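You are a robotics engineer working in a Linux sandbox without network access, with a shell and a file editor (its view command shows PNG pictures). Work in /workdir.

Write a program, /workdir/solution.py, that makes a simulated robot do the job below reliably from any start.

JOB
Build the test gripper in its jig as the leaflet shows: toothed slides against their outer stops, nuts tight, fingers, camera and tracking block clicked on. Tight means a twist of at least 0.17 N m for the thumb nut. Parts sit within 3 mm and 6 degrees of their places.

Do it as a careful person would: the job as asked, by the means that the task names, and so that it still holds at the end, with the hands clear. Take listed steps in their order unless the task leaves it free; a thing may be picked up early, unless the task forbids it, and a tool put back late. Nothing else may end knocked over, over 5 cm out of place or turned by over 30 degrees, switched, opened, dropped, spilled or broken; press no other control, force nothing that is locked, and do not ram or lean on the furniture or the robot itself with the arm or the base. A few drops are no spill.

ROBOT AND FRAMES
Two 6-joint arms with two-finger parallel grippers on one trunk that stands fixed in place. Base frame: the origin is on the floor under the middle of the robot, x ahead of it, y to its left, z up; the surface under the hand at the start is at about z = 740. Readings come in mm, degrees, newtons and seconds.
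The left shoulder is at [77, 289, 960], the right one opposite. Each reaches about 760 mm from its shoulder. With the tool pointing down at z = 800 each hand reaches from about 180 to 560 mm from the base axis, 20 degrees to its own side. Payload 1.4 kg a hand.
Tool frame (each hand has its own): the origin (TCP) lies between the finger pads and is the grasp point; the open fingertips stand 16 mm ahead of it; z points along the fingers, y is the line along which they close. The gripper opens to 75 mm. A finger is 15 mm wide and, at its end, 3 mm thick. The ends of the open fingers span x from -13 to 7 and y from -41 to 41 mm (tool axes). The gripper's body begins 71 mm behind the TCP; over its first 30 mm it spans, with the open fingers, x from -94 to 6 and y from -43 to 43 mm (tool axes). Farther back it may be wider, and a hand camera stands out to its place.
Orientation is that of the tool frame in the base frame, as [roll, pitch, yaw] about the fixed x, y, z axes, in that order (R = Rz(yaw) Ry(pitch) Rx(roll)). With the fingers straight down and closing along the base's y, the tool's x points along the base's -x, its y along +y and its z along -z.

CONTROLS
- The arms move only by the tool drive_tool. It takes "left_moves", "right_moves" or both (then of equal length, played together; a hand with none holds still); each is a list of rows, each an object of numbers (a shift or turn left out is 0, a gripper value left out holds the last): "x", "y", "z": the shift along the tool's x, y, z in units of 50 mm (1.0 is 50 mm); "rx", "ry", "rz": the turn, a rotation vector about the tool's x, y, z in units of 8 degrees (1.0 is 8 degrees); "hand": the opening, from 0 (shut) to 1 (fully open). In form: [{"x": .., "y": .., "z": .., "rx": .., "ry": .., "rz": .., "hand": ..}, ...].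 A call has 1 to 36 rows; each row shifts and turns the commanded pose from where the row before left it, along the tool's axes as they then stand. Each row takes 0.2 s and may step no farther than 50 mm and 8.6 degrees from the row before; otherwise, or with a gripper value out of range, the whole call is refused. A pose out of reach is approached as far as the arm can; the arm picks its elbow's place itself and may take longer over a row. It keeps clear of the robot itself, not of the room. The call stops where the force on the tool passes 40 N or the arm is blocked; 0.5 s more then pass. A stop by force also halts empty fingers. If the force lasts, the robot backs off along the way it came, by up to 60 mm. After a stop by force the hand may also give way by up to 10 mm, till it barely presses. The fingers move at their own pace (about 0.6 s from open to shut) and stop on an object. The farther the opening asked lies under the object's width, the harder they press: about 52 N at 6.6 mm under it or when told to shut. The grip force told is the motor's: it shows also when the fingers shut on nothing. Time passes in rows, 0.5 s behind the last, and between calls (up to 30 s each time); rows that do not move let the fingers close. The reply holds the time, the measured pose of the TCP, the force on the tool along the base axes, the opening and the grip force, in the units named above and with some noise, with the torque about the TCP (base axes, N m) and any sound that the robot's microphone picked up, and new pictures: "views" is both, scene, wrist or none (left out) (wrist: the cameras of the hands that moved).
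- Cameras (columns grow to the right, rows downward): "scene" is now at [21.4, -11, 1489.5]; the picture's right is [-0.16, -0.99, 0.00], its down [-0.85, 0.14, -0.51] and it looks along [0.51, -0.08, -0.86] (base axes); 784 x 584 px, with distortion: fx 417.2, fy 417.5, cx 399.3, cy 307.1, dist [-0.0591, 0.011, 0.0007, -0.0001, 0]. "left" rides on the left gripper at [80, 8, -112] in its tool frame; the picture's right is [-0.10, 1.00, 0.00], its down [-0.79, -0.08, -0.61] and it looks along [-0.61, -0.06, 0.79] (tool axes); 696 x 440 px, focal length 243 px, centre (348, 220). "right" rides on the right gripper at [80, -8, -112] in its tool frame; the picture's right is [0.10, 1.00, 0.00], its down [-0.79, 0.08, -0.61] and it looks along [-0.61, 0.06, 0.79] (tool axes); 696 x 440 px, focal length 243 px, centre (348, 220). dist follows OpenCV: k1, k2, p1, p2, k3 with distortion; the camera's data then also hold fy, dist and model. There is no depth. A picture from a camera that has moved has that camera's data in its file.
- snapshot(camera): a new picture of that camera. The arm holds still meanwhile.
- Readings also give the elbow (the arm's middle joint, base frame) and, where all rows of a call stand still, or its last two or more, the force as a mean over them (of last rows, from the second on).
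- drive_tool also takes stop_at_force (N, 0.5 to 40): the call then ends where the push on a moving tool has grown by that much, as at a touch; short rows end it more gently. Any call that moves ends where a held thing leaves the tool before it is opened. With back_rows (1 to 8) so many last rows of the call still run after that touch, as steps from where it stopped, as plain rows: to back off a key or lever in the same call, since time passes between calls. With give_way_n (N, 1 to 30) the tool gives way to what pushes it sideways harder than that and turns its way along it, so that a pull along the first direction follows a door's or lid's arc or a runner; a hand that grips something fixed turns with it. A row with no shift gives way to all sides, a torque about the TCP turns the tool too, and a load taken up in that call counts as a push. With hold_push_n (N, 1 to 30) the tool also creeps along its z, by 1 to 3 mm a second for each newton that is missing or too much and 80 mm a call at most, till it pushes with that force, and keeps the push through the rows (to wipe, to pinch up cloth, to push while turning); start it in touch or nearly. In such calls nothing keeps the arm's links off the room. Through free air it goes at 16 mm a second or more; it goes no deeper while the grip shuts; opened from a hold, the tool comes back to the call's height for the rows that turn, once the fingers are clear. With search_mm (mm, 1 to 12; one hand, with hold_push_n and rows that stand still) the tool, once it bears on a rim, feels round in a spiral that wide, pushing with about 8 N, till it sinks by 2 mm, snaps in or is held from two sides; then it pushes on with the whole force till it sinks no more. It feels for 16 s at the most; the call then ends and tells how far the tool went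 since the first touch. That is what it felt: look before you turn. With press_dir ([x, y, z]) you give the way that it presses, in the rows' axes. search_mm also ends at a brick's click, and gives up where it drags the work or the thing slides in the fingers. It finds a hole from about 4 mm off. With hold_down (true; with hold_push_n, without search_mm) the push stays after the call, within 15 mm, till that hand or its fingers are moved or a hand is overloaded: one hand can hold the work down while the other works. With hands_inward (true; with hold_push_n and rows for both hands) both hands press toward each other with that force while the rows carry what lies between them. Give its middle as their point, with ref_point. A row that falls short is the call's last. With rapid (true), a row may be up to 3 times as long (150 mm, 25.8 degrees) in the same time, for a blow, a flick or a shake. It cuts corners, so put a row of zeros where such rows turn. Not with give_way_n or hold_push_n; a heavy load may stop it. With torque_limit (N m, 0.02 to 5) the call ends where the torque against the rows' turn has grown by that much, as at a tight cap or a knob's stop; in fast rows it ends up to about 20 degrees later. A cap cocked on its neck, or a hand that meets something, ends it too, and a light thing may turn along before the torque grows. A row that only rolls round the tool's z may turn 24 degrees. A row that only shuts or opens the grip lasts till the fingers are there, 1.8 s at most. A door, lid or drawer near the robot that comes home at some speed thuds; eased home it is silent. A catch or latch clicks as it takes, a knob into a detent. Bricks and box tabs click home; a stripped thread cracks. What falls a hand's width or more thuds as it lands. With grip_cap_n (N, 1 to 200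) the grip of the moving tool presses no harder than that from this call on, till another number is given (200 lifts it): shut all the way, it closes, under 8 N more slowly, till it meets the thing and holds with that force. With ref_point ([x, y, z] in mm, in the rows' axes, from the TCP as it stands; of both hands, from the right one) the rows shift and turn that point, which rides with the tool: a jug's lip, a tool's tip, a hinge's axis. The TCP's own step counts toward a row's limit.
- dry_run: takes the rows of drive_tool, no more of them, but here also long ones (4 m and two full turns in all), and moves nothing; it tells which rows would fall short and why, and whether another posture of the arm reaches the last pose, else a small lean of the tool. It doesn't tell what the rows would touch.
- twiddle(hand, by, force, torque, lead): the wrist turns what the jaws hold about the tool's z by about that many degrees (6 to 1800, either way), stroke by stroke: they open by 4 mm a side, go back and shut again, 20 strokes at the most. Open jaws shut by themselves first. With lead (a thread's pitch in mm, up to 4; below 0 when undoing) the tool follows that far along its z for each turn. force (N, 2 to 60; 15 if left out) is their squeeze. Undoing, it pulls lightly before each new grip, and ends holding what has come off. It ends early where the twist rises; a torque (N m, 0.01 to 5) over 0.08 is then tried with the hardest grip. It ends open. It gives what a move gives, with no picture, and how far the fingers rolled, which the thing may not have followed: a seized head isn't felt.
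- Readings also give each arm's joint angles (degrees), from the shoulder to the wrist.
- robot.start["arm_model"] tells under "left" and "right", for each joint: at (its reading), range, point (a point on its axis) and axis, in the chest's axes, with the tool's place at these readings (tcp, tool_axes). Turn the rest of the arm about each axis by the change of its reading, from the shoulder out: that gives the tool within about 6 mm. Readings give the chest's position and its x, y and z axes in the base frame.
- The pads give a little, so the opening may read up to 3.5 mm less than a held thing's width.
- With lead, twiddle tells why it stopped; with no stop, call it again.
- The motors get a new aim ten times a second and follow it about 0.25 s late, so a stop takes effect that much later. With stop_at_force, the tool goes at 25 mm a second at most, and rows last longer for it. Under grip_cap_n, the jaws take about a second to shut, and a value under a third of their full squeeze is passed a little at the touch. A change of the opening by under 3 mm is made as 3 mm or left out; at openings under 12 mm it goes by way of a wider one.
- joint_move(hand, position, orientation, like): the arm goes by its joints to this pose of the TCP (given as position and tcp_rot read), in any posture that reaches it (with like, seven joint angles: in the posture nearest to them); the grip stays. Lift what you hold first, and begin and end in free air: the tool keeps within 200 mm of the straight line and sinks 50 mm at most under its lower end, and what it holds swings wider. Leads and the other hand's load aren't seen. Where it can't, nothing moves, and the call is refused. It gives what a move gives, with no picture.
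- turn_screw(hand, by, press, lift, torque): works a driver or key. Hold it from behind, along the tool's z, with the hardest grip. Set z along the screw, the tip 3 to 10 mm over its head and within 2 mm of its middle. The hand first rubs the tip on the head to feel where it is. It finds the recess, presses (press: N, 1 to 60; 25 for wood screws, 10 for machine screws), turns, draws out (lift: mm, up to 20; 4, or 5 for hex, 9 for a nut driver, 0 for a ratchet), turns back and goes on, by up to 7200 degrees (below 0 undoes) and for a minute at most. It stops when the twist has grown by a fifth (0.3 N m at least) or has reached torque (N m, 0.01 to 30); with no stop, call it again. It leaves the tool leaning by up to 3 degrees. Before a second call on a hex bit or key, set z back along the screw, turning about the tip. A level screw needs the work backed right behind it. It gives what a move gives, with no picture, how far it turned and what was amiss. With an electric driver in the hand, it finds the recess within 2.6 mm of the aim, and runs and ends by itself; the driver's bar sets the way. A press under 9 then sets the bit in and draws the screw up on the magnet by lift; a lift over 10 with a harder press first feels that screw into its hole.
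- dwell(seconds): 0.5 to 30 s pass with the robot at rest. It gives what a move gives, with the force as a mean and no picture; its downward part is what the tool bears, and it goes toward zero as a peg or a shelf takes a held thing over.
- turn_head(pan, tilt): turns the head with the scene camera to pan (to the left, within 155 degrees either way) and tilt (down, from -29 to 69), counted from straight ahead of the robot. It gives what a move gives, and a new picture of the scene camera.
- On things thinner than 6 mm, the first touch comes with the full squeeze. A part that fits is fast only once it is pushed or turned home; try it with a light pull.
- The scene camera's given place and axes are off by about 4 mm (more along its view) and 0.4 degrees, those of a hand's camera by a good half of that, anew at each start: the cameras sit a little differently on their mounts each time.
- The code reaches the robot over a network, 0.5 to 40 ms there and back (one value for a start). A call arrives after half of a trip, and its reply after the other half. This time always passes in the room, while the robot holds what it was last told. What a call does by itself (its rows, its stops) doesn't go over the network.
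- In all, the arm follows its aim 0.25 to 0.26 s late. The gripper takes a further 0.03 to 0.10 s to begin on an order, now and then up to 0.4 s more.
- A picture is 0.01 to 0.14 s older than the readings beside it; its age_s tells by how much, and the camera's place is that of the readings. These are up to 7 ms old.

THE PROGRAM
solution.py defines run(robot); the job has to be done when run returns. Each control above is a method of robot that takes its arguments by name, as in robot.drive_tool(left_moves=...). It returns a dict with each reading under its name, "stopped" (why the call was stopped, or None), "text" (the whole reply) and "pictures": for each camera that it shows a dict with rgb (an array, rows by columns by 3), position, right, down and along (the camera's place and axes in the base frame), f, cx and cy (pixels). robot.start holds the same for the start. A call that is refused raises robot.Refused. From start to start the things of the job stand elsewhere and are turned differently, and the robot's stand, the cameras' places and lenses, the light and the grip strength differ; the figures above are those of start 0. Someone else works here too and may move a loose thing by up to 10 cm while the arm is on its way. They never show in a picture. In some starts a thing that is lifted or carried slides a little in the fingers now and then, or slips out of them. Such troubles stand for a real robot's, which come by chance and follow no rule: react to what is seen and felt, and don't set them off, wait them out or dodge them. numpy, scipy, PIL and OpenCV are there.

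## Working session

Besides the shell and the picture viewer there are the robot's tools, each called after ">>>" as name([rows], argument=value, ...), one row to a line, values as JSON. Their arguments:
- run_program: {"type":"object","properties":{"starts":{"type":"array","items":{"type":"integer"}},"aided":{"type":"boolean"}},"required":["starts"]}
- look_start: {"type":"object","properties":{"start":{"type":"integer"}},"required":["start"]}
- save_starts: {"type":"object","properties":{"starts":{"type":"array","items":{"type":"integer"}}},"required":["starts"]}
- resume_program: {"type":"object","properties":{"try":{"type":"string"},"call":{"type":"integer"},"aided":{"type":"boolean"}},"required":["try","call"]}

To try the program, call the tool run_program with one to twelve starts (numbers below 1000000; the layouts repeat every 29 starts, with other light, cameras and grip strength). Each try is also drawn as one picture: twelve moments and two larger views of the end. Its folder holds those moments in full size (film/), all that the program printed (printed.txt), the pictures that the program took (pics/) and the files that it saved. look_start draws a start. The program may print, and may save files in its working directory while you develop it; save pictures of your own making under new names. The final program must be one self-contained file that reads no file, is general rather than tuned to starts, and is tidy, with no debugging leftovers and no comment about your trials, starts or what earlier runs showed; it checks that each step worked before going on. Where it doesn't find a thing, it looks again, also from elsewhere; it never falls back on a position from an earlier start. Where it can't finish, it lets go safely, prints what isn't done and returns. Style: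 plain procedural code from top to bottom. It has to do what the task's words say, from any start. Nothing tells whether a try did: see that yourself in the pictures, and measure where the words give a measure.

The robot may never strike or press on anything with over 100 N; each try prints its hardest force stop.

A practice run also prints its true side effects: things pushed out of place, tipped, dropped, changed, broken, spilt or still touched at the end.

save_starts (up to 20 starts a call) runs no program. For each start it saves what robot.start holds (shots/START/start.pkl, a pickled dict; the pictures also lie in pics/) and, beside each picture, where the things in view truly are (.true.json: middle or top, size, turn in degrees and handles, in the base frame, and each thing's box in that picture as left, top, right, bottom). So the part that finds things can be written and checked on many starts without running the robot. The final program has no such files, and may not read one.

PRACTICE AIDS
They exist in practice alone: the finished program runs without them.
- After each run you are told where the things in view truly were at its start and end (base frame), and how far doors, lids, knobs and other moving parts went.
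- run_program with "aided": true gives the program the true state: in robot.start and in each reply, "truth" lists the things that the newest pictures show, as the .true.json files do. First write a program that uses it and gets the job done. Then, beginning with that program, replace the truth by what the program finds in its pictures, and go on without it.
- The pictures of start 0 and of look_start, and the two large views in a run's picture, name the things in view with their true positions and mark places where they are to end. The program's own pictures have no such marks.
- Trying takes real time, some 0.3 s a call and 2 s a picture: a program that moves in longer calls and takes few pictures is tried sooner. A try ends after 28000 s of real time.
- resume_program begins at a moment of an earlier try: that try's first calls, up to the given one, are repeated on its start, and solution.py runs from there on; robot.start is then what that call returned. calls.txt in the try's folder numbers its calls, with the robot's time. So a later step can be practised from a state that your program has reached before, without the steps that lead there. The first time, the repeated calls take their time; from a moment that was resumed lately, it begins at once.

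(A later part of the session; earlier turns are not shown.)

```bash
cd /workdir && cat src/h_move.py src/i_look.py
```

```text
# ---------------------------------------------------------------------------
# Moving an arm; paths are lists of joint readings
# ---------------------------------------------------------------------------

TRAVEL, CARRY, NEAR, CREEP = 40.0, 30.0, 10.0, 3.0  # millimetres a row
ROW_UNITS = np.array([50, 50, 50, 8, 8, 8])
ARM_TO_ARM = 25.0  # kept between the arms on top of any other margin


def call(control, driven=(), **arguments):
    try:
        reply = getattr(WORLD["robot"], control)(**arguments)
    except WORLD["robot"].Refused as refusal:
        raise Trouble(f"the robot refused a call: {refusal}") from refusal
    WORLD["snaps"] += any(line.startswith("heard") and "snap" in line for line in reply["text"].splitlines())
    if "left_position" in reply:
        take_readings(reply, driven)
    return reply


def aimed_at(hand):
    return joints_for(hand, ARMS[hand]["aim"])


def in_steps(hand, start, end, pace):
    """The joint angles on from start to end, in steps of at most pace millimetres and a like turn."""
    tools = link_frames(hand, np.linspace(start, end, 7))[6]
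    distance, angle = 6 * np.max([gap(a, b) for a, b in zip(tools, tools[1:])], 0)
    return np.linspace(start, end, 2 + int(max(distance / pace, angle / min(7.5, pace / 4))))[1:]


def rows_through(aim, tools):
    """The rows that lead an aim through tool poses, rounded as the robot rounds them, and the aim after each."""
    rows, aims = [], []
    for T in tools:
        twist = to_twist(inverse(aim) @ T)
        twist = np.r_[twist[:3].round(1), twist[3:].round(2)]
        aim = aim @ from_twist(twist)
        rows.append(dict(zip(("x", "y", "z", "rx", "ry", "rz"), (twist / ROW_UNITS).tolist())))
        aims.append(aim)
    return rows, aims


def reset_aim(hand, reply):
    """After a stop the arm's aim is not known; a move by the joints to where it stands sets it anew."""
    ARMS[hand]["aim"] = read_pose(reply, hand)
    with contextlib.suppress(Trouble):
        call("joint_move", [hand], hand=hand, position=reply[hand + "_position"], orientation=reply[hand + "_tcp_rot"],
             like=reply[hand + "_joint angles"])


def drive(hand, path, pace, opening=None, **options):
    """Leads the arm's aim along a path and lets the arm settle; the reply tells whether it was stopped."""
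    arm, joints = ARMS[hand], [aimed_at(hand)]
    for q in path:
        if joint_room(q) < -1:
            raise Trouble(f"the {hand} arm can't reach as far as it should")
        joints += list(in_steps(hand, joints[-1], q, pace))
    rows, aims = rows_through(arm["aim"], link_frames(hand, np.array(joints[1:] + joints[-1:]))[6])
    if opening is not None:
        rows[0]["hand"] = float(np.clip(opening / WIDE_OPEN, 0, 1))
    for first in range(0, len(rows), 36):
        reply = call("drive_tool", [hand], **{hand + "_moves": rows[first:first + 36]}, **options)
        arm["aim"] = aims[first:first + 36][-1]
        if reply["stopped"] or "out of reach" in reply["text"]:
            reset_aim(hand, reply)
            return dict(reply, stopped=reply["stopped"] or "it fell short")
    return reply


def move(hand, path, pace, opening=None):
    """A drive that is to meet nothing."""
    stopped = drive(hand, path, pace, opening)["stopped"]
    if stopped:
        raise Trouble(f"the {hand} arm was stopped: {stopped}")


def set_jaws(hand, opening, **options):
    row = dict(hand=float(np.clip(opening / WIDE_OPEN, 0, 1)))
    return call("drive_tool", **{hand + "_moves": [row, {}, {}]}, **options)


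def straight(hand, start, end):
    """The path on which the tool goes straight from one true pose to another."""
    count = 2 + int(gap(start, end)[0] / 12)
    return readings_for(hand, np.array([between(start, end, f) for f in np.linspace(0, 1, count)[1:]]))


def surroundings(hand, *but):
    return thing_shapes(*but) + WORLD["clutter"], arm_shapes(OTHER[hand])


def room_at(hand, q, around, opening, enough):
    """How far the arm, with what it holds, is from all round it at these readings."""
    shapes = arm_shapes(hand, q, opening)
    return min(clearance(shapes, around[0], enough), clearance(shapes, around[1], enough + ARM_TO_ARM) - ARM_TO_ARM)


def is_free(hand, path, around, opening, margins):
    """Whether a path keeps its margins, which hold at its start and its end and widen away from them."""
    spacing = 6.0
    steps = np.vstack([in_steps(hand, a, b, spacing) for a, b in zip(path, path[1:])])
    i = 0
    while i < len(steps):
        needed = min(25.0, margins[0] + 0.2 * spacing * i, margins[1] + 0.2 * spacing * (len(steps) - 1 - i))
        room = room_at(hand, steps[i], around, opening, 90.0)
        if room < needed:
            return False
        i += 1 + int((room - 0.7 * needed) / (1.5 * spacing))
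    return True


def raised(hand, q, height):
    """Readings near q at which the tool is higher by so much."""
    for _ in range(3):
        rates = joint_rates(hand, link_frames(hand, q), link_frames(hand, q)[6][:3, 3])
        q = q + rates.T @ np.linalg.solve(rates @ rates.T + 0.5 * np.eye(6), [0, 0, height / 3, 0, 0, 0])
    return np.clip(q, JOINT_LOW + 2, JOINT_HIGH - 5)


def parked(hand):
    return joints_for(hand, shift(230, -500 * SIDE[hand], 1010) @ rz(-45 * SIDE[hand]) @ DOWN)


def free_path(hand, goal, opening):
    """A path to the goal that keeps clear of everything; None if there is none."""
    start, around = ARMS[hand]["q"], surroundings(hand)
    margins = [min(room, 0.4 * room) - 2 for room in (room_at(hand, q, around, opening, 30.0) for q in (start, goal))]
    heights = [(0, 0), (40, 40), (80, 80), (30, 130), (130, 30), (140, 140)]
    for middle in ([], [raised(hand, (start + goal) / 2, 160)], [parked(hand)]):
        for first, last in heights:
            path = [raised(hand, start, first)] * (first > 0) + middle + [raised(hand, goal, last)] * (last > 0) + [goal]
            if is_free(hand, [start] + path, around, opening, margins):
                return path
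    return None


def travel(hand, goal, opening=None):
    """Takes the arm to these readings round all that is known."""
    if np.abs(goal - ARMS[hand]["q"]).max() > 1.5 or opening is not None:
        path = free_path(hand, goal, max(ARMS[hand]["opening"], opening or 0))
        if path is None:
            raise Trouble(f"the {hand} arm found no free way")
        move(hand, path, CARRY if held_by(hand) else TRAVEL, opening)


def park(hand):
    travel(hand, parked(hand))


# ---------------------------------------------------------------------------
# Looking: choosing where a hand camera goes, and keeping the list of things up to date
# ---------------------------------------------------------------------------

HAND_CORNERS = np.vstack([apply(T, body["hull"]) for body, T in hand_shapes(np.eye(4), WIDE_OPEN)])
HAND_CORNERS = HAND_CORNERS[ConvexHull(HAND_CORNERS).vertices]
SIGHT_TURNS = np.array([rz(azimuth) @ ry(90 + slope) @ rz(roll) for azimuth in range(0, 360, 15)
                        for slope in (12, 24, 38, 52, 66, 80) for roll in range(0, 360, 20)])


def snapshot(camera):
    return dict(make_view(call("snapshot", camera=camera)["pictures"][camera]), camera=camera)


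def is_loose(thing):
    return "grips" in KINDS[thing["kind"]] and thing["parent"] is None


def play_of(thing):
    """The covariance by which a thing may have slid since it was last seen."""
    if is_held(thing) and "play" not in thing:
        return doubt_about(thing, place_of(thing["parent"]), [3, 0.3, 3, 1.5, 7, 1.5])
    return doubt_about(thing, np.eye(4), thing.get("play", np.zeros(6)))


def is_good(fit):
    return bool(fit) and fit["met"] > 0.45 and fit["surprise"] < 35


def measure(view, thing):
    """Takes in where a picture shows a thing. Returns True if it is there, False if not, None if it can't be told."""
    fit, play = fit_located(view, thing["shape"], located(thing)), play_of(thing)
    thing["met"] = fit["met"] if fit else 0.0
    if not fit:
        return None
    slid = fit_located(view, thing["shape"], located(thing), play) if play.any() else None
    if is_good(slid) and slid["met"] > fit["met"] + 0.05 and likelihood(slid, play) > likelihood(slid) + 2:
        say('   SLID',thing['kind'],slid['twist'],fit['met'],slid['met'])
        WORLD["cov"][thing["slot"], thing["slot"]] += play
        fit, thing["met"] = slid, slid["met"]
    DEV['fit']=fit
    if is_good(fit):
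        take_in(fit)
        return True
    fill, shown = colour_fill(view, thing["kind"], place_of(thing))
    return False if shown > 0.5 and (fit["met"] < 0.33 or fill < 0.25) else None


def look(camera):
    """A new picture, in which the known things are measured. Loose parts that are plainly gone are forgotten.
    A false fit spoils those that follow it, so where some fail, they are made again in another order."""
    view = snapshot(camera)
    back = inverse(camera_located(view)[0])
    ahead = []
    for thing in THINGS:
        seen = apply(back, middle_of(thing))
        thing.update(seen=None, range=length(seen))
        near = camera == "scene" or thing["range"] < 250 + 2 * thing["shape"]["reach"]
        if near and seen[2] > 0 and thing["kind"] not in ("table", "leaflet"):
            ahead.append(thing)
    before, passes = belief(), []
    for order in (lambda thing: (thing["kind"] != "housing", -thing["shape"]["reach"]),
                  lambda thing: (not is_loose(thing), thing["range"])):
        believe(*before)
        results = [(thing, measure(view, thing)) for thing in sorted(ahead, key=order)]
        passes.append((sum(thing["met"] for thing in ahead), results, belief()))
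        if camera == "scene" or all(seen or not thing["met"] for thing, seen in results):
            break
    _, results, best = max(passes, key=lambda outcome: outcome[0])
    DEV['ms']=[f"{t['kind'][:4]}{'' if r else '?' if r is None else '!'}{t['met']*100:.0f}" for t,r in results if t['met'] and (camera!='scene' or not r)]+[str([round(p[0],2) for p in passes])]*(len(passes)>1)
    believe(*best)
    for thing, seen in results:
        thing["seen"] = seen
        if seen is False and is_loose(thing):
            forget(thing)
            WORLD["clutter"].append((thing["shape"], thing["pose"]))
    return view


def go_and_look(hand, target, cost, distances=(130, 165, 200, 240, 290)):
    """Looks at a point from the free viewpoint of least cost(sight directions, distances, joint readings)."""
    mount = CAMERA_MOUNT[hand] @ from_twist(ARMS[hand]["errors"][MOUNT])
    eyes = np.vstack([shift(*target) @ SIGHT_TURNS @ shift(z=-distance) for distance in distances])
    eyes, tools = np.vstack([eyes, eyes]), np.vstack([eyes @ rx(-aside) @ inverse(mount) for aside in (14, 27)])
    q = joints_for(hand, tools) - ARMS[hand]["errors"][ZERO]
    usable = np.flatnonzero(joint_room(q) > 6)
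    usable = usable[apply(tools[usable], HAND_CORNERS)[..., 2].min(1) > TABLE + 35]
    around, tries = surroundings(hand), 0
    sight_lines = eyes[:, None, :3, 3] + np.linspace(0, 0.75, 6)[:, None] * (target - eyes[:, None, :3, 3])
    for body, T in around[1][bool(held_by(OTHER[hand])):]:
        usable = usable[least_distances(body, T, apply(tools[usable], HAND_CORNERS)) > 40]
        usable = usable[least_distances(body, T, sight_lines[usable]) > 5]
    eyes, tools, q = eyes[usable], tools[usable], q[usable]
    costs = cost(eyes[:, :3, 2], np.linalg.norm(eyes[:, :3, 3] - target, axis=1), q)
    for i in np.argsort(costs + 0.05 * np.abs(q - ARMS[hand]["q"]).max(1))[:600]:
        reading = readings_for(hand, tools[i])
        short_of_it = np.array([[0, 0, length(eyes[i][:3, 3] - target) - 30]])
        if (joint_room(reading) > 3 and room_at(hand, reading, around, None, 25.0) > 20
                and not hidden(short_of_it, seen_from(eyes[i], thing_shapes() + around[1]), 4.0)[0]):
            path, tries = free_path(hand, reading, None), tries + 1
            if path:
                move(hand, path, TRAVEL)
                return look(hand)
            if tries > 5:
                break
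    raise Trouble(f"the {hand} camera found no place to look from")


def sight_cost(azimuth, slope, distance=150):
    """Prefers to look along an azimuth, sloping down so far, from about a distance."""
    way = (rz(azimuth) @ ry(slope))[:3, 0]
    return lambda sights, distances, q: angle_between(sights, way) + 0.2 * np.abs(distances - distance)


def hand_for(point):
    return "left" if point[1] > 0 else "right"


def bearing(hand, point):
    return heading(point - shoulder(hand))


def find_workplace():
    """Finds the table, the leaflet, the jig with the housing, and the rack in the head camera's picture."""
    view = snapshot("scene")
    THINGS.clear()

    def settle(thing):
        fit = fit_located(view, thing["shape"], located(thing))
        if not fit or fit["met"] < 0.3:
            raise Trouble(f"the {thing['kind']} was not found")
        thing["pose"] = thing["pose"] @ from_twist(fit["twist"])

    settle(add_thing("table", shift(630, 0, TABLE), [25, 60, 0.01, 0.01, 0.01, 0.7]))
    settle(find_fixture(view, "leaflet", 130))
    jig = find_fixture(view, "jig", 30)
    WORLD["housing"] = add_thing("housing", np.eye(4), [0.5, 0.5, 0.1, 0.1, 0.1, 0.5], jig)
    WORLD["built"] = dict(housing=WORLD["housing"])
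    for thing in (WORLD["housing"], jig, find_fixture(view, "rack", 30)):
        if not measure(view, thing):
            raise Trouble(f"the {thing['kind']} was not found")
    note_clutter(view)


def measure_mount(view):
    """Takes in where a hand camera sits, from the open jaws in its picture."""
    T, rates = relative(camera_located(view), located(view["camera"]))
    fit = fit_edges(view, OPEN_JAWS, T, rates @ WORLD["cov"] @ rates.T, [])
    if not fit or fit["met"] < 0.5:
        return False
    take_in(dict(fit, rates=rates, floor=variance([0.2, 0.2, 0.4, 0.3, 0.3, 0.3])))
    return True


def calibrate(hand):
    """Learns an arm's reading errors by looking at the housing from postures that differ widely."""
    target, postures, mounted = middle_of(WORLD["housing"]), [], measure_mount(snapshot(hand))

    def cost(sights, distances, q):
        novelty = np.min([np.linalg.norm(q - other, axis=1) for other in postures], 0) if postures else 0
        return angle_between(sights, -UP) * (0.2 if postures else 1) - novelty + 3 * np.maximum(20 - joint_room(q), 0)

    for attempt in range(12):
        view = go_and_look(hand, target, cost, (170, 210) if postures else (260 + 10 * attempt,))
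        mounted = mounted or measure_mount(view)
        if WORLD["housing"]["seen"]:
            postures.append(ARMS[hand]["q"])
        if len(postures) == 6 and mounted:
            return park(hand)
    raise Trouble(f"the {hand} camera does not see the housing where it should be")


def note_clutter(view):
    """Keeps the arms off whatever stands on the table and is not known."""
    patches, WORLD["clutter"] = strays(view), []
    for patch in patches:
        feet = np.vstack([on_level(view, patch["pixels"], TABLE + z)[:, :2] for z in (8, 0.3 * np.sqrt(patch["area"]))])
        corners = cv2.boxPoints(cv2.minAreaRect(feet.astype(np.float32))).astype(float)
        height = min(75.0, 20 + 1.2 * np.sqrt(patch["area"]))
        body = shape(prism(corners[ConvexHull(corners).vertices] - patch["place"][:2], 0, height))
        WORLD["clutter"].append((body, shift(*patch["place"][:2], TABLE)))
    return patches


def identify(view, places):
    """Recognises the patches that a hand camera sees whole and from near, close to one of the places."""
    eye = camera_located(view)[0][:3, 3]
    covered = cv2.dilate((colours(view) == HIDDEN).astype(np.uint8), np.ones((3, 3), np.uint8))
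    tried = []
    while True:
        patch = next((patch for patch in strays(view) if patch["area"] > 200 and length(patch["place"] - eye) < 300
                      and any(length(patch["place"] - place) < 45 for place in places)
                      and all(length(patch["place"] - place) > 3 for place in tried)
                      and in_picture(view, patch["pixels"], 2).all()
                      and covered[patch["pixels"][:, 1], patch["pixels"][:, 0]].mean() < 0.02), None)
        if patch is None:
            return
        tried.append(patch["place"])
        thing = recognise(view, patch)
        if thing and not measure(view, thing):
            forget(thing)


def examine(place, attempt):
    """Looks at a place from above, from another side with each attempt."""
    hand = hand_for(place)
    park(OTHER[hand])
    return go_and_look(hand, place, sight_cost(bearing(hand, place) + (0, 60, -60)[attempt % 3], 62, 190))


def take_stock(patience=2):
    """Compares the head camera's picture with what is known, and has so many close looks at each thing that is not."""
    for hand in HANDS:
        park(hand)
    scene = look("scene")
    while True:
        places = [patch["place"] for patch in note_clutter(scene)]
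        WORLD["examined"] = [old for old in WORLD["examined"] if any(length(old - place) < 20 for place in places)]
        looks = [(sum(length(place - old) < 20 for old in WORLD["examined"]), place) for place in places]
        looks = [(count, place) for count, place in looks if count < patience]
        if not looks:
            return
        count, place = min(looks, key=lambda pair: (hand_for(pair[1]), pair[0], pair[1][1]))
        WORLD["examined"].append(place)
        with contextlib.suppress(Trouble):
            identify(examine(place, count), places)


def find_card():
    """The card stands in the rack, where the head camera can't tell it from its holder."""
    card = add_thing("card", place_of(things_of("rack")[0]) @ CARD_IN_RACK, [1.5, 1.5, 0.7, 3, 3, 2])
    place, hand = middle_of(card), hand_for(middle_of(card))
    park(OTHER[hand])
    for turn in (-40, 40, 0):
        go_and_look(hand, place, sight_cost(turn, 45))
        if card["seen"] is not None:
            return
    forget(card)


def find_bore(pinion):
    """The teeth leave three ways open in which the pinion's square bore may lie; a look into it tells which."""
    for attempt in range(3):
        place, up = middle_of(pinion), place_of(pinion)[:3, 2]
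        hand = hand_for(place)
        park(OTHER[hand])
        view = go_and_look(hand, place, lambda sights, distances, q: (
            np.abs(wrap(angle_between(sights, up), 180)) + 0.2 * np.abs(distances - 130 - 35 * attempt)))
        T = inverse(camera_located(view)[0]) @ place_of(pinion)
        x, y = np.meshgrid(*[np.linspace(-6, 6, 61)] * 2)
        face = lifted(np.c_[x.ravel(), y.ravel()], 18.5 if T[:3, 2] @ T[:3, 3] < 0 else 0.5)
        light = sample(view["smooth"], project(view, apply(T, face))).mean(-1).reshape(x.shape)
        along_y, along_x = np.gradient(np.log(light + 15))
        slopes = (along_x + 1j * along_y)[np.hypot(x, y) < 5.3]
        squareness = np.average(np.exp(4j * np.angle(slopes)), weights=np.abs(slopes) ** 1.5 + 1e-9)
        say('  bore',pinion['seen'],abs(squareness),np.degrees(np.angle(squareness)) / 4)
        if pinion["seen"] and abs(squareness) > 0.3:
            pinion["pose"] = pinion["pose"] @ rz(30 * round(np.degrees(np.angle(squareness)) / 120))
            return
```

```bash
cd /workdir && cat src/j_plan.py src/k_work.py
```

```text
# ---------------------------------------------------------------------------
# Planning grasps: which hand takes a part how, and where it is set down to be taken anew
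# ---------------------------------------------------------------------------

PAD_DEPTHS = {4: 0.0, 8: 1.0, 11: 3.0, 14: 7.0}  # how far toward the fingertips the grip point lies, and its cost
STANDOFF, LIFT = 40.0, 30.0
REGRASP_COST = 25.0


def grasps(kind):
    """All ways to hold a part: the tool's poses in its frame, with grip frames, widths and costs."""
    if "grasps" not in KINDS[kind]:
        rows = [(shift(*point) @ turn_onto(Y_AXIS, axis) @ rz(flip) @ ry(angle), depth, width, cost + PAD_DEPTHS[depth])
                for point, axis, width, cost in KINDS[kind]["grips"] for flip in (0, 180)
                for angle in range(0, 360, 10) for depth in PAD_DEPTHS]
        grips, depths, widths, costs = (np.array(column) for column in zip(*rows))
        tools = grips @ np.array([shift(1.5, 0, -depth) for depth in depths])
        KINDS[kind]["grasps"] = dict(tools=tools, grips=grips, widths=widths, costs=costs, fits={})
    return KINDS[kind]["grasps"]


def grasp_fits(kind, i):
    """Whether the hand can close on the part without meeting it anywhere else."""
    data = grasps(kind)
    if i not in data["fits"]:
        part = [(KINDS[kind]["shape"], np.eye(4))]
        data["fits"][i] = all(clearance(hand_shapes(data["tools"][i], data["widths"][i] + spare), part, 2.0) > 1.3
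                              for spare in (4, 12))
    return data["fits"][i]


def standoff(tool):
    return shift(*STANDOFF * unit(UP - tool[:3, 2])) @ tool


def stance_costs(hand, kind, T, rise):
    """What each grasp costs with the part at a pose, from which it has to rise; infinite where the arm can't."""
    data = grasps(kind)
    tools, costs = T @ data["tools"], np.full(len(data["tools"]), np.inf)
    i = np.flatnonzero(tools[:, 2, 2] < 0.02)
    i = i[joint_room(joints_for(hand, tools[i])) > -8]
    i = i[apply(tools[i], HAND_CORNERS * [1, 0.5, 1])[..., 2].min(1) > TABLE + 0.5]
    q = np.array([readings_for(hand, shift(z=z) @ tools[i]) for z in (0, rise)])
    room, stretch = joint_room(q).min(0), np.maximum(80 - q[..., 2].min(0), 0)
    lean = angle_between(tools[i, :3, 2], -UP)
    costs[i] = np.where(room > 5, (lean / 25) ** 2 + (np.maximum(18 - room, 0) / 3) ** 2 + (stretch / 17) ** 3, np.inf)
    return costs


def stance_opening(hand, kind, i, T, rise, around):
    """How wide the jaws may open with the part at a pose; None if the hand has no room there or on its way."""
    data, body = grasps(kind), KINDS[kind]["shape"]
    tool, width = T @ data["tools"][i], data["widths"][i]
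    poses = [tool, between(tool, standoff(tool), 0.4), shift(z=rise / 2) @ tool, standoff(tool)]
    readings = readings_for(hand, np.array(poses))
    if joint_room(readings).min() < 2:
        return None
    for spare in (18, 12, 7):
        opening = min(width + spare, WIDE_OPEN)
        if (all(clearance(arm_shapes(hand, q, opening)[-7:], around, margin) >= margin
                for q, margin in zip(readings, (1.5, 2.5, 2.5, 6)))
                and all(clearance(hand_shapes(U, opening), [(body, T)], 1.0) > 0.8 for U in poses[1::2])):
            return opening
    return None


def free_spots(thing, count):
    """Clear places on the table to set a part down, one each near a few points that the hands reach well."""
    table = things_of("table")[0]
    grid = np.array([[x, y, TABLE + 8] for x in np.arange(table["pose"][0, 3] - 300, 520, 15)
                     for y in np.arange(-420, 421, 15.0)])
    room = np.min([distance_to(body, apply(inverse(T), grid))
                   for body, T in thing_shapes(thing, table) + WORLD["clutter"]], 0) - thing["shape"]["reach"]
    costs = [np.where(room > 8, np.linalg.norm(grid[:, :2] - wish, axis=1) - 4 * np.minimum(room, 55), np.inf)
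             for wish in ((370, 0), (390, -280), (390, 280))[:count]]
    return [grid[cost.argmin(), :2] for cost in costs if np.isfinite(cost.min())]


def cheapest_chain(costs, goals, usable):
    """The cheapest list of (hold, from, to) from place 0 to one of the goals. costs[place, hold] gets struck out
    where usable(place, hold) says no."""
    while True:
        left, levels = np.where(goals, 0, np.inf), []
        for _ in range(4 if len(costs) > 1 + goals.sum() else 1):
            onward = costs + left[:, None]
            through = costs + onward.min(0) + REGRASP_COST
            levels.append((through.argmin(1), onward.argmin(0)))
            left = np.where(goals, 0, through.min(1))
        if not np.isfinite(left[0]):
            return None
        chain, place = [], 0
        for holds, places in levels[::-1]:
            if not goals[place]:
                chain.append((holds[place], place, places[holds[place]]))
                place = chain[-1][2]
        failed = next(((place, hold) for hold, *ends in chain for place in ends if not usable(place, hold)), None)
        if failed is None:
            return chain
        costs[failed] = np.inf


def plan_grasp(thing, lift, seats, rise, shunned):
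    """The next carry on a part's way to one of its seats, keeping off the grasps that have failed."""
    kind, data = thing["kind"], grasps(thing["kind"])
    count, around = len(data["tools"]), thing_shapes(thing) + WORLD["clutter"]
    basic = data["costs"].copy()
    for tool in shunned:
        basic += 15 * (angle_between(data["tools"][:, :3, 1:3].swapaxes(1, 2), tool[:3, 1:3].T).max(1) < 25)
    for regrasping in (False, True):
        places = [(place_of(thing), lift)] + [(seat, rise) for seat in seats]
        for spot in free_spots(thing, 3) if regrasping else []:
            places += [(shift(*spot, TABLE) @ rz(yaw) @ rest, LIFT) for rest in steady_poses(kind) for yaw in range(0, 360, 30)]
        goals = np.array([0 < i <= len(seats) for i in range(len(places))])
        costs = np.array([np.concatenate([stance_costs(hand, kind, *place) + basic / 2 for hand in HANDS])
                          for place in places], np.float32)
        costs[goals] *= 2
        openings = {}

        def usable(place, hold):
            hand, i = HANDS[hold // count], hold % count
            if not grasp_fits(kind, i):
                costs[:, i::count] = np.inf
                return False
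            if (place, hold) not in openings:
                openings[place, hold] = stance_opening(hand, kind, i, *places[place], around)
            return openings[place, hold] is not None

        chain = cheapest_chain(costs, goals, usable)
        if chain and (regrasping or costs[0, chain[0][0]] + costs[chain[0][2], chain[0][0]] < REGRASP_COST + 10):
            hold, _, end = chain[0]
            i = hold % count
            return dict(hand=HANDS[hold // count], tool=data["tools"][i], grip=data["grips"][i], width=data["widths"][i],
                        opening=openings[0, hold], release=openings[end, hold], to=places[end][0],
                        lift=lift, seat=end - 1 if goals[end] else None, chain=len(chain),
                        cost=costs[0, hold] + costs[end, hold])
    raise Trouble(f"no way was found to grasp the {kind}")


def steady_poses(kind):
    """The ways of lying that rest on a flat face."""
    return [rest for rest in resting_poses(kind) if np.abs(rest[2, :3]).max() > 0.999]


# ---------------------------------------------------------------------------
# Taking hold of a part, setting it down and letting go
# The joints trail their aim by friction. After a run-up they do so alike each time, so it can be allowed for.
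# ---------------------------------------------------------------------------


def run_up(hand, near, goal, opening):
    """A joint offset from which every joint comes to near the way it goes on to the goal."""
    q, around = readings_for(hand, near), surroundings(hand)
    back = readings_for(hand, between(near, goal, -1 / gap(near, goal)[0])) - q
    for distance in (15, 25, 35):
        offset = np.where(back > 0, 1, -1) * np.maximum(distance * np.abs(back), 2 * SLACK + 0.3)
        offset = np.clip(q + offset, JOINT_LOW + 1, JOINT_HIGH - 1) - q
        if room_at(hand, q + offset, around, opening, 10.0) > 5:
            break
    return offset


def note_lag(hand, share=0.6):
    arm = ARMS[hand]
    arm["lag"] = share * (arm["q"] - aimed_at(hand)) + (1 - share) * arm.get("lag", 0)


def line_up(hand, near, goal, opening=None):
    """Goes to near on the way to a goal, with a run-up, and notes the lag."""
    q = readings_for(hand, near)
    ARMS[hand]["run-up"] = run_up(hand, near, goal, opening)
    travel(hand, q + ARMS[hand]["run-up"], opening)
    move(hand, [q], NEAR)
    note_lag(hand, 1)


def close_in(hand, near, goal):
    """Goes back to repeat the run-up, and on through near to the goal."""
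    arm, q = ARMS[hand], readings_for(hand, near)
    path = np.vstack([q, q + arm["run-up"], q, straight(hand, near, goal)])
    move(hand, path - arm["lag"], NEAR)


def go_straight(hand, goal, pace=NEAR):
    move(hand, straight(hand, place_of(hand), goal), pace)


def tool_for(thing, T):
    """The pose to ask of a hand so that the part it holds comes to a pose."""
    return T @ inverse(from_twist(ARMS[thing["parent"]]["errors"][JITTER]) @ thing["pose"])


def reach_for(thing, plan):
    """Sets the open jaws round a part."""
    hand, before = plan["hand"], place_of(thing)
    park(OTHER[hand])
    line_up(hand, standoff(before @ plan["tool"]), before @ plan["tool"], plan["opening"])
    look(hand)
    if not thing["seen"] or gap(before, place_of(thing))[0] > 6:
        raise Trouble(f"the {thing['kind']} is not where it was")
    for allowed in (1.3, 1.8, 3.0):
        goal = place_of(thing) @ plan["tool"]
        close_in(hand, standoff(goal), goal)
        note_lag(hand)
        look(hand)
        say('  at grasp: miss',to_twist(inverse(place_of(thing) @ plan["tool"]) @ place_of(hand)),'lag',ARMS[hand]['lag'])
        miss = gap(place_of(thing) @ plan["tool"], place_of(hand))[0]
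        if thing["seen"] is False or miss > 8:
            break
        if miss < allowed:
            return
    raise Trouble(f"the jaws did not get round the {thing['kind']}")


def grip(thing, plan):
    """Shuts the jaws on a part, which they centre and turn square to themselves."""
    hand = plan["hand"]
    set_jaws(hand, 0)
    say('  width',ARMS[hand]["opening"],plan["width"],DEV['last'][hand+'_grasp_force'])
    if not -5 < ARMS[hand]["opening"] - plan["width"] < 2.5:
        set_jaws(hand, plan["opening"])
        raise Trouble(f"the jaws did not close on the {thing['kind']} as planned")
    hand_over(thing, hand)
    loosen(thing, place_of(hand), [0.25, 3, 0.25, 4, 1, 4])
    frame = thing["pose"] @ plan["grip"]
    pinched = turn_onto(frame[:3, 1], Y_AXIS) @ frame
    pinched[:3, 3] = frame[:3, 3] * [1, 0, 1]
    hold_to(thing, plan["grip"], pinched, [50, 0.3, 50, 1.5, 50, 1.5])
    if KINDS[thing["kind"]].get("rolls"):
        loosen(thing, place_of(thing), [0, 0, 0, 0, 0, 6])
    ARMS[hand]["width"] = ARMS[hand]["opening"]


def check_hold(thing):
    """Looks at the part in the hand; returns whether it has slid."""
    hand, before = thing["parent"], thing["pose"]
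    look(hand)
    if ARMS[hand]["opening"] < ARMS[hand]["width"] - 3:
        raise Trouble(f"the {thing['kind']} slipped out of the hand")
    distance, angle = gap(before, thing["pose"])
    return distance > 1.5 or angle > 1.5


def pick(thing, plan, shunned):
    """Takes a part and lifts it; a grasp that fails is noted among the shunned."""
    hand = plan["hand"]
    shunned.append(plan["tool"])
    reach_for(thing, plan)
    grip(thing, plan)
    shunned.pop()
    go_straight(hand, shift(z=plan["lift"]) @ place_of(hand))
    check_hold(thing)
    say('  in hand',thing['seen'],to_twist(plan["tool"] @ thing["pose"]),np.sqrt(np.diag(WORLD['cov'])[thing['slot']]))


def let_go(hand, opening, falls=0.0):
    """Opens the jaws, draws them back and looks at what they held, which may fall by so much."""
    thing = held_by(hand)
    if thing:
        hand_over(thing, None)
        thing.pop("play", None)
        thing["pose"] = shift(z=-falls) @ thing["pose"]
        loosen(thing, np.eye(4), [0.7, 0.7, 0.7 + falls / 3, 1.5, 1.5, 1.5])
    set_jaws(hand, opening)
    go_straight(hand, standoff(place_of(hand)))
    look(hand)


def set_down(thing, T, opening):
    """Stands a held part on the table."""
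    hand = thing["parent"]
    for _ in range(3):
        line_up(hand, tool_for(thing, shift(z=15) @ T), tool_for(thing, T))
        if not check_hold(thing):
            break
    close_in(hand, tool_for(thing, shift(z=15) @ T), tool_for(thing, shift(z=-2.5) @ T))
    let_go(hand, opening)


# ---------------------------------------------------------------------------
# Fitting a part into its seat
# ---------------------------------------------------------------------------

HOVER, DIP = 9.0, 6.0  # how far above the work the run-up ends, and how far into it a first try goes
SNAP_PUSHES = (14, 18, 22, 27, 32)
PECKS = [(0, 0), (0, 0), (-1.5, 0), (1.5, 0), (0, 1.2), (0, -1.2), (-3, 0), (3, 0), (-1.5, 1.2), (1.5, -1.2),
         (-1.5, -1.2), (1.5, 1.2)]  # along and across the camera's line of sight, along which it judges worst


def seat_of(step, turn=np.eye(4)):
    return place_of(WORLD["built"][step["on"]]) @ step["seat"] @ turn


def miss_of(thing, step):
    """How a part stands as against the nearest of its seats: a shift and a turn in the seat's axes."""
    return min((to_twist(inverse(seat) @ place_of(thing)) for seat in seat_of(step, alike(step["kind"]))),
               key=lambda twist: length(twist[3:]))


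def loaded(hand, q, point, force, torque=(0, 0, 0)):
    """The aim with which an arm that is held at q bears on a point with a force and a torque, in base axes."""
    rates = joint_rates(hand, true_frames(hand, q), point)
    torques = np.degrees(rates[:3].T @ force) / 1000 + rates[3:].T @ torque
    return q + torques * (1 / STIFFNESS + np.maximum(ARMS[hand]["errors"][SAG], 0))


def enter(thing, step, turn, peck):
    """One try at starting a held part into its seat; returns whether it went in."""
    hand, entry = thing["parent"], step["entry"]

    def at(height):
        return tool_for(thing, shift(*peck, height) @ seat_of(step, turn))

    for allowed in (0.8, 1.0, 1.3, 2.0, 3.0):
        close_in(hand, at(entry + HOVER), at(entry + 4))
        note_lag(hand)
        check_hold(thing)
        say('  hover',peck,miss_of(thing,step),ARMS[hand]['lag'])
        if length((place_of(thing) - shift(*peck) @ seat_of(step))[:2, 3]) < allowed:
            break
    move(hand, straight(hand, place_of(hand), at(entry - DIP)) - ARMS[hand]["lag"], NEAR)
    check_hold(thing)
    say('  dip',miss_of(thing,step))
    return miss_of(thing, step)[2] < (entry + max(entry - DIP, step["free"])) / 2


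def push_home(thing, step, turn, height):
    """Leads a started part down to a height over its seat and pushes it if need be; returns whether it is home.
    Each push is taken off again within its call, or the arm would count as blocked."""
    hand, snaps = thing["parent"], WORLD["snaps"]
    path = straight(hand, place_of(hand), tool_for(thing, shift(z=height - 1) @ seat_of(step, turn))) - ARMS[hand]["lag"]
    move(hand, path, NEAR)
    for force in (0, 6) + (SNAP_PUSHES if step["snaps"] else ()):
        if force:
            move(hand, [loaded(hand, path[-1], place_of(thing)[:3, 3], -force * UP)] * 4 + [path[-1]], CARRY)
        check_hold(thing)
        say('  pushed',force,miss_of(thing,step),ARMS[hand]['force'])
        over = miss_of(thing, step)[2] - height
        if WORLD["snaps"] > snaps if step["snaps"] else over < 2.5:
            return True
        if force and over > step["free"] + 1:
            break
    return False


def lowest_hold(thing, step, turn, opening):
    """How far over its seat a part has to be let go for the jaws to stay clear of the work."""
    around = thing_shapes()
    for height in np.arange(0, step["drop"], 1.0):
        tool = shift(z=height) @ seat_of(step, turn) @ inverse(thing["pose"])
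        if all(clearance(jaw_shapes(tool, width), around, 1.0) > 0.7 for width in (ARMS[thing["parent"]]["opening"], opening)):
            return height
    return step["drop"]


def build_on(thing, step):
    """Notes a part as part of the work."""
    mate = WORLD["built"][step["on"]]
    hand_over(thing, mate)
    thing.pop("play", None)
    seat = min(step["seat"] @ alike(step["kind"]), key=lambda seat: gap(seat, thing["pose"])[1])
    hold_to(thing, np.eye(4), seat, [0.3, 0.3, 0.3, 0.4, 0.4, 0.7])
    WORLD["built"][step["label"]] = thing
    loosen(WORLD["housing"], np.eye(4), [0.3, 0.3, 0.03, 0.05, 0.05, 0.2])


def put_in(thing, step, plan):
    """Fits a held part into its seat and lets go of it."""
    hand, turn = thing["parent"], alike(step["kind"])[plan["seat"]]
    for _ in range(3):
        near = tool_for(thing, shift(z=step["entry"] + HOVER + 3) @ seat_of(step, turn))
        line_up(hand, near, shift(z=-10) @ near)
        if not check_hold(thing):
            break
    sight = rz(heading((place_of(thing) - place_of(hand) @ CAMERA_MOUNT[hand])[:, 3]))[:2, :2]
    for peck in PECKS:
        if enter(thing, step, turn, sight @ peck):
            if step["kind"] == "nut":
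                return let_go(hand, plan["release"])
            height = lowest_hold(thing, step, turn, plan["release"])
            thing["play"] = [0, 0, 3, 0, 0, 0]
            if push_home(thing, step, turn, height):
                if step["snaps"]:
                    build_on(thing, step)
                return let_go(hand, plan["release"], max(0.0, miss_of(thing, step)[2]))
            go_straight(hand, tool_for(thing, shift(z=step["entry"] + HOVER) @ seat_of(step, turn)))
            del thing["play"]
    raise Trouble(f"the {step['label']} does not go in")
```

```bash
cd /workdir && cat src/l_nuts.py src/m_job.py src/zz_dev.py; cat build.sh o x/full.py w/dev.py
```

```text
# ---------------------------------------------------------------------------
# The thumb nuts: a leaning hand turns them stroke by stroke about their studs
# ---------------------------------------------------------------------------

STROKE_STEP, NUT_OPENING, NUT_PITCH = 7.0, 41.0, 1.0
TIGHT, FIRM = 0.22, 0.4  # twists as read, in N m; the reading is less than 0.05 too high


def plan_strokes(nut, step):
    """The hand and the tool's poses on the seated nut, in clockwise order, of the longest free stroke."""
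    around, choices = thing_shapes(nut) + WORLD["clutter"], []
    for hand, lean in itertools.product(HANDS, range(10, 61, 10)):
        tools = rz(-np.arange(0, 480, STROKE_STEP)) @ shift(z=14) @ ry(180 - lean) @ shift(1.5, 0, -11)
        q, count = readings_for(hand, seat_of(step, tools)), 0
        for i in range(len(tools)):
            free = (joint_room(q[i]) > 7 and q[i, 2] > 55
                    and clearance(arm_shapes(hand, q[i], NUT_OPENING), around, 2.5) >= 2.5)
            count = min(count + 1, 18) if free else 0
            if count > 3:
                cost = lean / 10 - count + np.maximum(80 - q[i + 1 - count:i + 1, 2], 0).mean() / 8
                choices.append((cost, hand, tools[i + 1 - count:i + 1]))
    if not choices:
        raise Trouble(f"there is no room to turn the {step['label']}")
    return min(choices, key=lambda choice: choice[0])[1:]


def stroke(nut, step, hand, tools):
    """Grips the nut and turns it, lets go and swings back over it; returns the twist at the stroke's end."""
    arm, seat = ARMS[hand], shift(z=max(0.0, miss_of(nut, step)[2])) @ seat_of(step)
    move(hand, [readings_for(hand, seat @ tools[0]) - arm["lag"]], NEAR)
    note_lag(hand, 0.4)
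    set_jaws(hand, 0)
    gripped = abs(arm["opening"] - 24) < 3
    reply = drive(hand, readings_for(hand, seat @ tools), TRAVEL) if gripped else None
    turned = np.argmin([gap(seat @ tool, place_of(hand))[1] for tool in tools])
    set_jaws(hand, NUT_OPENING)
    move(hand, readings_for(hand, shift(z=10) @ seat @ tools[turned::-1]) - arm["lag"], TRAVEL)
    if not gripped:
        raise Trouble(f"the jaws missed the {step['label']}")
    say('  stroke',turned,reply[hand + "_wrist_torque"],arm['lag'])
    return reply[hand + "_wrist_torque"][2]


def screw_down(nut, step):
    """Turns a nut that stands on its stud until it is down and tight."""
    hand, tools = plan_strokes(nut, step)
    park(OTHER[hand])
    first = shift(z=miss_of(nut, step)[2]) @ seat_of(step, tools[0])
    line_up(hand, shift(z=10) @ first, first, NUT_OPENING)
    per_stroke = NUT_PITCH * STROKE_STEP * (len(tools) - 1) / 360
    say('  strokes',hand,len(tools),angle_between(tools[0][:3,2],-UP),readings_for(hand,seat_of(step,tools[[0,-1]])))
    twists = []
    for count in range(int((miss_of(nut, step)[2] + 3) / per_stroke * 1.3) + 6):
        if count % 4 == 0:
            loosen(nut, np.eye(4), [0.2, 0.2, 0.3 + 4 * per_stroke, 0.5, 0.5, 0])
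            look(hand)
            say('  nut',nut['seen'],miss_of(nut,step))
            if nut["seen"] is False or length(miss_of(nut, step)[:2]) > 3:
                raise Trouble(f"the {step['label']} is off its stud")
        twists.append(stroke(nut, step, hand, tools))
        if max(twists) > FIRM or sum(twist > TIGHT for twist in twists) >= 3:
            loosen(nut, np.eye(4), [0.2, 0.2, 1, 0.5, 0.5, 0])
            go_straight(hand, standoff(place_of(hand)))
            look(hand)
            return
    raise Trouble(f"the {step['label']} does not get tight")


# ---------------------------------------------------------------------------
# The job: each step is tried until it is seen to be done
# ---------------------------------------------------------------------------

ATTEMPTS = 7


def back_off(hand):
    """Draws a hand out of wherever it is; returns the part that it still holds."""
    thing = held_by(hand)
    if thing and ARMS[hand]["opening"] < 1.5:
        forget(thing)
        thing = None
    tool = place_of(hand)
    if room_at(hand, ARMS[hand]["q"], surroundings(hand), None, 20.0) < 15:
        path = straight(hand, tool, shift(z=45) @ tool if thing else standoff(tool))
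        drive(hand, np.clip(path, JOINT_LOW, JOINT_HIGH), NEAR)
    return thing


def put_aside(thing):
    """Stands a held part on a free spot of the table, as it lay or in any other way that the hand can."""
    hand, around = thing["parent"], surroundings(thing["parent"])
    places = np.array([shift(*spot, TABLE) @ rz(yaw) @ rest for spot in free_spots(thing, 3)
                       for rest in resting_poses(thing["kind"]) for yaw in range(0, 360, 15)])
    tools = tool_for(thing, places)
    opening = min(WIDE_OPEN, ARMS[hand]["opening"] + 14)
    for i in np.argsort(angle_between(tools[:, :3, 2], -UP)):
        q = readings_for(hand, np.array([shift(z=3) @ tools[i], standoff(tools[i])]))
        if joint_room(q).min() > 5 and room_at(hand, q[0], around, opening, 2.0) > 1:
            return set_down(thing, places[i], opening)
    raise Trouble(f"no place was found to set the {thing['kind']} down")


def clear_hands():
    """Brings both hands empty to their parking places."""
    for hand in HANDS:
        thing = back_off(hand)
        if thing:
            put_aside(thing)
    for hand in HANDS:
        park(hand)


def keep_trying(action, *arguments):
    """Does something, with cleared hands anew after each trouble."""
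    for attempt in range(ATTEMPTS):
        try:
            if attempt:
                clear_hands()
            return action(attempt, *arguments)
        except Trouble as trouble:
            print(f"Trouble: {trouble}.")
    raise Trouble("too many tries have failed")


def survey(attempt):
    """Finds the workplace, from another angle with each attempt."""
    call("turn_head", pan=(0, 7, -7)[attempt % 3], tilt=57 - 2 * (attempt // 3))
    find_workplace()
    for hand in HANDS:
        calibrate(hand)
    take_stock()
    if not things_of("card"):
        find_card()
    report()


def is_at_seat(thing, step):
    return length((middle_of(thing) - apply(seat_of(step), thing["shape"]["centre"]))[:2]) < 20


def loose_parts(step):
    """The parts that may serve for a step; one that already stands at the seat comes before all others."""
    parts = [thing for thing in things_of(step["kind"]) if is_loose(thing)]
    return [thing for thing in parts if is_at_seat(thing, step)] or parts


def search_seat(step, attempt):
    """Looks at a seat and notes the part that stands in or over it, if there is one."""
    kind, seat = step["kind"], seat_of(step)
    for thing in loose_parts(step):
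        if is_at_seat(thing, step):
            forget(thing)
    place = apply(seat, KINDS[kind]["shape"]["centre"])
    hand = hand_for(place)
    view = go_and_look(hand, place, sight_cost(bearing(hand, place) + (0, 45, -45)[attempt % 3], 42))
    fits = [fit_guess(view, kind, shift(z=z) @ seat, [2.5, 2.5, 2.5, 4, 4, 5]) for z in np.arange(0, step["entry"] + 5, 4)]
    best = max(filter(None, fits), key=lambda fit: fit["merit"], default=None)
    say('  search seat',best and (best['met'],colour_fill(view, kind, best["place"]),to_twist(inverse(seat)@best['place'])))
    if best and best["met"] > 0.55 and colour_fill(view, kind, best["place"])[0] > 0.6:
        thing = add_thing(kind, best["place"], [2, 2, 2, 3, 3, 3])
        if not measure(view, thing):
            forget(thing)


def find_parts(step, attempt):
    """Brings the knowledge of the table up to date and returns the parts that may serve for a step."""
    take_stock()
    if step["label"] in WORLD["tried"]:
        search_seat(step, attempt)
    if not loose_parts(step) and step["kind"] == "card":
        find_card()
    if not loose_parts(step):
        take_stock(3 + attempt)
    if not loose_parts(step):
        raise Trouble(f"the {step['label']} was not found")
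    return loose_parts(step)


def fetch(step, shunned):
    """Picks up a part for a step in a way that lets it be fitted; returns it with the plan."""
    for _ in range(5):
        seats, plans = list(shift(z=step["drop"]) @ seat_of(step, alike(step["kind"]))), []
        for thing in loose_parts(step):
            if thing["kind"] == "pinion":
                find_bore(thing)
            lift = max(LIFT, step["entry"] + 15 if is_at_seat(thing, step) else 0)
            with contextlib.suppress(Trouble):
                plans.append((plan_grasp(thing, lift, seats, step["entry"] + 25 - step["drop"], shunned), thing))
        if not plans:
            break
        plan, thing = min(plans, key=lambda pair: pair[0]["cost"] + REGRASP_COST * pair[0]["chain"])
        say(step['label'],brief(plan))
        pick(thing, plan, shunned)
        if plan["seat"] is not None:
            return thing, plan
        set_down(thing, plan["to"], plan["release"])
        say('  set down',thing['seen'],to_twist(inverse(plan['to'])@place_of(thing)))
    raise Trouble(f"no way was found to take the {step['label']}")


def is_seated(thing, step, height=2.2):
    miss = miss_of(thing, step)
    say('  seated?',thing['seen'],miss)
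    return length(miss[:2]) < 2.2 and -2.5 < miss[2] < height and length(miss[3:]) < 4


def do_step(attempt, step, shunned):
    """Fits a step's part, unless it is seen to be in its seat already, and checks it."""
    if step["label"] in WORLD["built"]:
        return
    thing = find_parts(step, attempt)[0]
    if step["snaps"] or not is_seated(thing, step, step["entry"] - 0.5 if step["kind"] == "nut" else 2.2):
        thing, plan = fetch(step, shunned)
        WORLD["tried"].add(step["label"])
        shunned.append(plan["tool"])
        put_in(thing, step, plan)
        if step["snaps"]:
            is_seated(thing, step)
            return
        if not thing["seen"]:
            raise Trouble(f"the {step['label']} is not seen in its seat")
    if step["kind"] == "nut":
        screw_down(thing, step)
    if not is_seated(thing, step):
        raise Trouble(f"the {step['label']} does not sit right")
    build_on(thing, step)


def run(robot):
    begin(robot)
    try:
        for hand in HANDS:
            move(hand, [raised(hand, ARMS[hand]["q"], 40), parked(hand)], TRAVEL)
        keep_trying(survey)
        for step in STEPS:
            checkpoint(f"s{STEPS.index(step)}")
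            keep_trying(do_step, step, [])
            print(f"The {step['label']} is in place.")
    except Trouble as trouble:
        missing = [step["label"] for step in STEPS if step["label"] not in WORLD["built"]]
        print(f"Stopped, as {trouble}. Not done: {', '.join(missing)}.")
    with contextlib.suppress(Trouble):
        clear_hands()
# ======== development harness (not part of the final program) ========
import builtins, pickle, time, os, sys, traceback
np.set_printoptions(suppress=True,precision=2,linewidth=200,legacy='1.25')
DEV=dict(n=0,out=None,views=0,log=[],t0=time.time(),time=0,keep=False)
def say(*a):
    if DEV['out'] is None: DEV['out']=open('out.txt','w')
    builtins.print(f"[{DEV['n']} t{DEV['time']:.0f} r{time.time()-DEV['t0']:.0f}]",*a,file=DEV['out'],flush=True)
_call=call
def call(control,driven=(),**k):
    r=_call(control,driven,**k); DEV['n']+=1; DEV['time']=r.get('time',DEV['time'])
    if r.get('truth') is not None: DEV['truth']=r['truth']
    extra=[l for l in r['text'].split('\n') if l and not l.startswith(('time','left_','right_','chest','head pan','stops so far')) and 'joints allow a turn' not in l]
    if control!='snapshot' and (extra or r['stopped']): say('  TEXT',r['stopped'],extra)
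    DEV['last']=r
    return r
def state():
    return dict(ARMS=ARMS,THINGS=[{k:v for k,v in t.items()} for t in THINGS] and THINGS,WORLD={k:v for k,v in WORLD.items() if k!='robot'},n=DEV['n'])
class _P(pickle.Pickler):
    def persistent_id(s,o):
        if isinstance(o,dict) and 'probes' in o:
            return next((k for k in KINDS if KINDS[k]['shape'] is o),None)
class _U(pickle.Unpickler):
    def persistent_load(s,k): return KINDS[k]['shape']
def checkpoint(name,**extra):
    _P(open(f'ck_{name}.pkl','wb')).dump(dict(state(),**extra)); say('CHECKPOINT',name,'call',DEV['n'])
def restore(robot,path):
    d=_U(open(path,'rb')).load(); ARMS.clear(); ARMS.update(d['ARMS']); THINGS[:]=d['THINGS']; WORLD.clear(); WORLD.update(d['WORLD'],robot=robot); DEV['n']=d['n']; DEV['last']=robot and robot.start; return d
_look=look
def look(camera):
    before=list(THINGS); v=_look(camera)
    gone=[t['kind'] for t in before if not any(t is u for u in THINGS)]
    say('  look',camera,' '.join(DEV.pop('ms',[])),('GONE '+str(gone)) if gone else '')
    DEV['views']+=1
    S=blockers(v); names=[next((k for k in KINDS if KINDS[k]['shape'] is b),None) for b,T in S]
    pickle.dump(dict(camera=camera,C=camera_located(v)[0],told=v['told'],f=v['f'],centre=v['centre'],things=[(n,T) for n,(b,T) in zip(names,S) if n],
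        hands={h:(place_of(h),ARMS[h]['opening']) for h in HANDS},png=cv2.imencode('.jpg',v['rgb'],[1,96,cv2.IMWRITE_JPEG_SAMPLING_FACTOR,0x111111])[1]),open(f"v{DEV['n']:04d}.pkl",'wb'))
    return v
_recognise=recognise
def recognise(view,patch):
    t0=time.time(); t=_recognise(view,patch)
    say('  recognise',patch['place'].round(),round(patch['area']),patch['colours'],'->',t and (t['kind'],t['pose'][2,:3].round(2)),round(time.time()-t0,1)); return t
def report():
    for h in HANDS: say(h,'\n',ARMS[h]['errors'][:4])
    for t in THINGS: say(t['kind'],middle_of(t).round(1),round(heading(place_of(t)[:3,0]),1),place_of(t)[2,:3])
def rel(thing,step):
    H=WORLD['housing']; T,rates=relative(located(H),located(thing))
    seat=min(step['seat']@alike(step['kind']),key=lambda S:gap(S,T)[1])
    return f"miss {to_twist(inverse(seat)@T)} sd {np.sqrt(np.diag(rates@WORLD['cov']@rates.T))} F {ARMS[thing['parent']]['force'] if is_held(thing) else ''}"
def brief(p):
    T=p['to']@p['tool']; return f"plan {p['hand']} chain {p['chain']} cost {float(p['cost']):.1f} w {p['width']} {p['opening']} {p['release']} grip {p['grip'][:3,3]} tcp {p['tool'][:3,3]} lean {angle_between(T[:3,2],-UP):.0f} q {readings_for(p['hand'],T).round()}"
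def resync():
    for hand in HANDS:
        T=link_frames(hand,ARMS[hand]['q'])[6]; T[:3,3]=T[:3,3].round(1); e=Rotation.from_matrix(T[:3,:3]).as_euler('xyz',degrees=True).round(1); T[:3,:3]=Rotation.from_euler('xyz',e,degrees=True).as_matrix()
        call('joint_move',[hand],hand=hand,position=T[:3,3].tolist(),orientation=e.tolist()); ARMS[hand]['aim']=T
if '__file__' not in globals() or 'solution' in __file__:
    def print(*a): say('PRINT',*a)
#!/bin/bash
# usage: build.sh [experiment.py]  -> solution.py (dev build when an experiment is given)
cd /workdir
if [ -n "$1" ]; then cat src/[a-z]_*.py src/zz_dev.py "$1" > solution.py; else cat src/[a-z]_*.py > solution.py; fi
python3 -m py_compile solution.py && wc -l solution.py
#!/bin/bash
# o [run-prefix] [width]: out.txt after the stock checkpoint, without look lines unless L=1
d=$(ls -d /workdir/runs/${1}* | tail -1); echo $d
if grep -q 'CHECKPOINT s0 ' $d/out.txt; then sed -n '/CHECKPOINT s0 /,$p' $d/out.txt; else cat $d/out.txt; fi | grep -v '^ \[\|\] \(left\|right\) $\|\] [a-z]* \[[- 0-9.]*\] [-0-9.]* \[' | { if [ -z "$L" ]; then grep -v '   look '; else cat; fi; } | cut -c1-${2:-220}
_run=run
def run(robot):
    try: _run(robot)
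    except Exception: say(traceback.format_exc())
    say('END')
exec(open('/workdir/w/load.py').read())
exec(compile(open('/workdir/src/zz_dev.py').read().replace("open('out.txt','w')","sys.stdout"),'zz','exec'))
```

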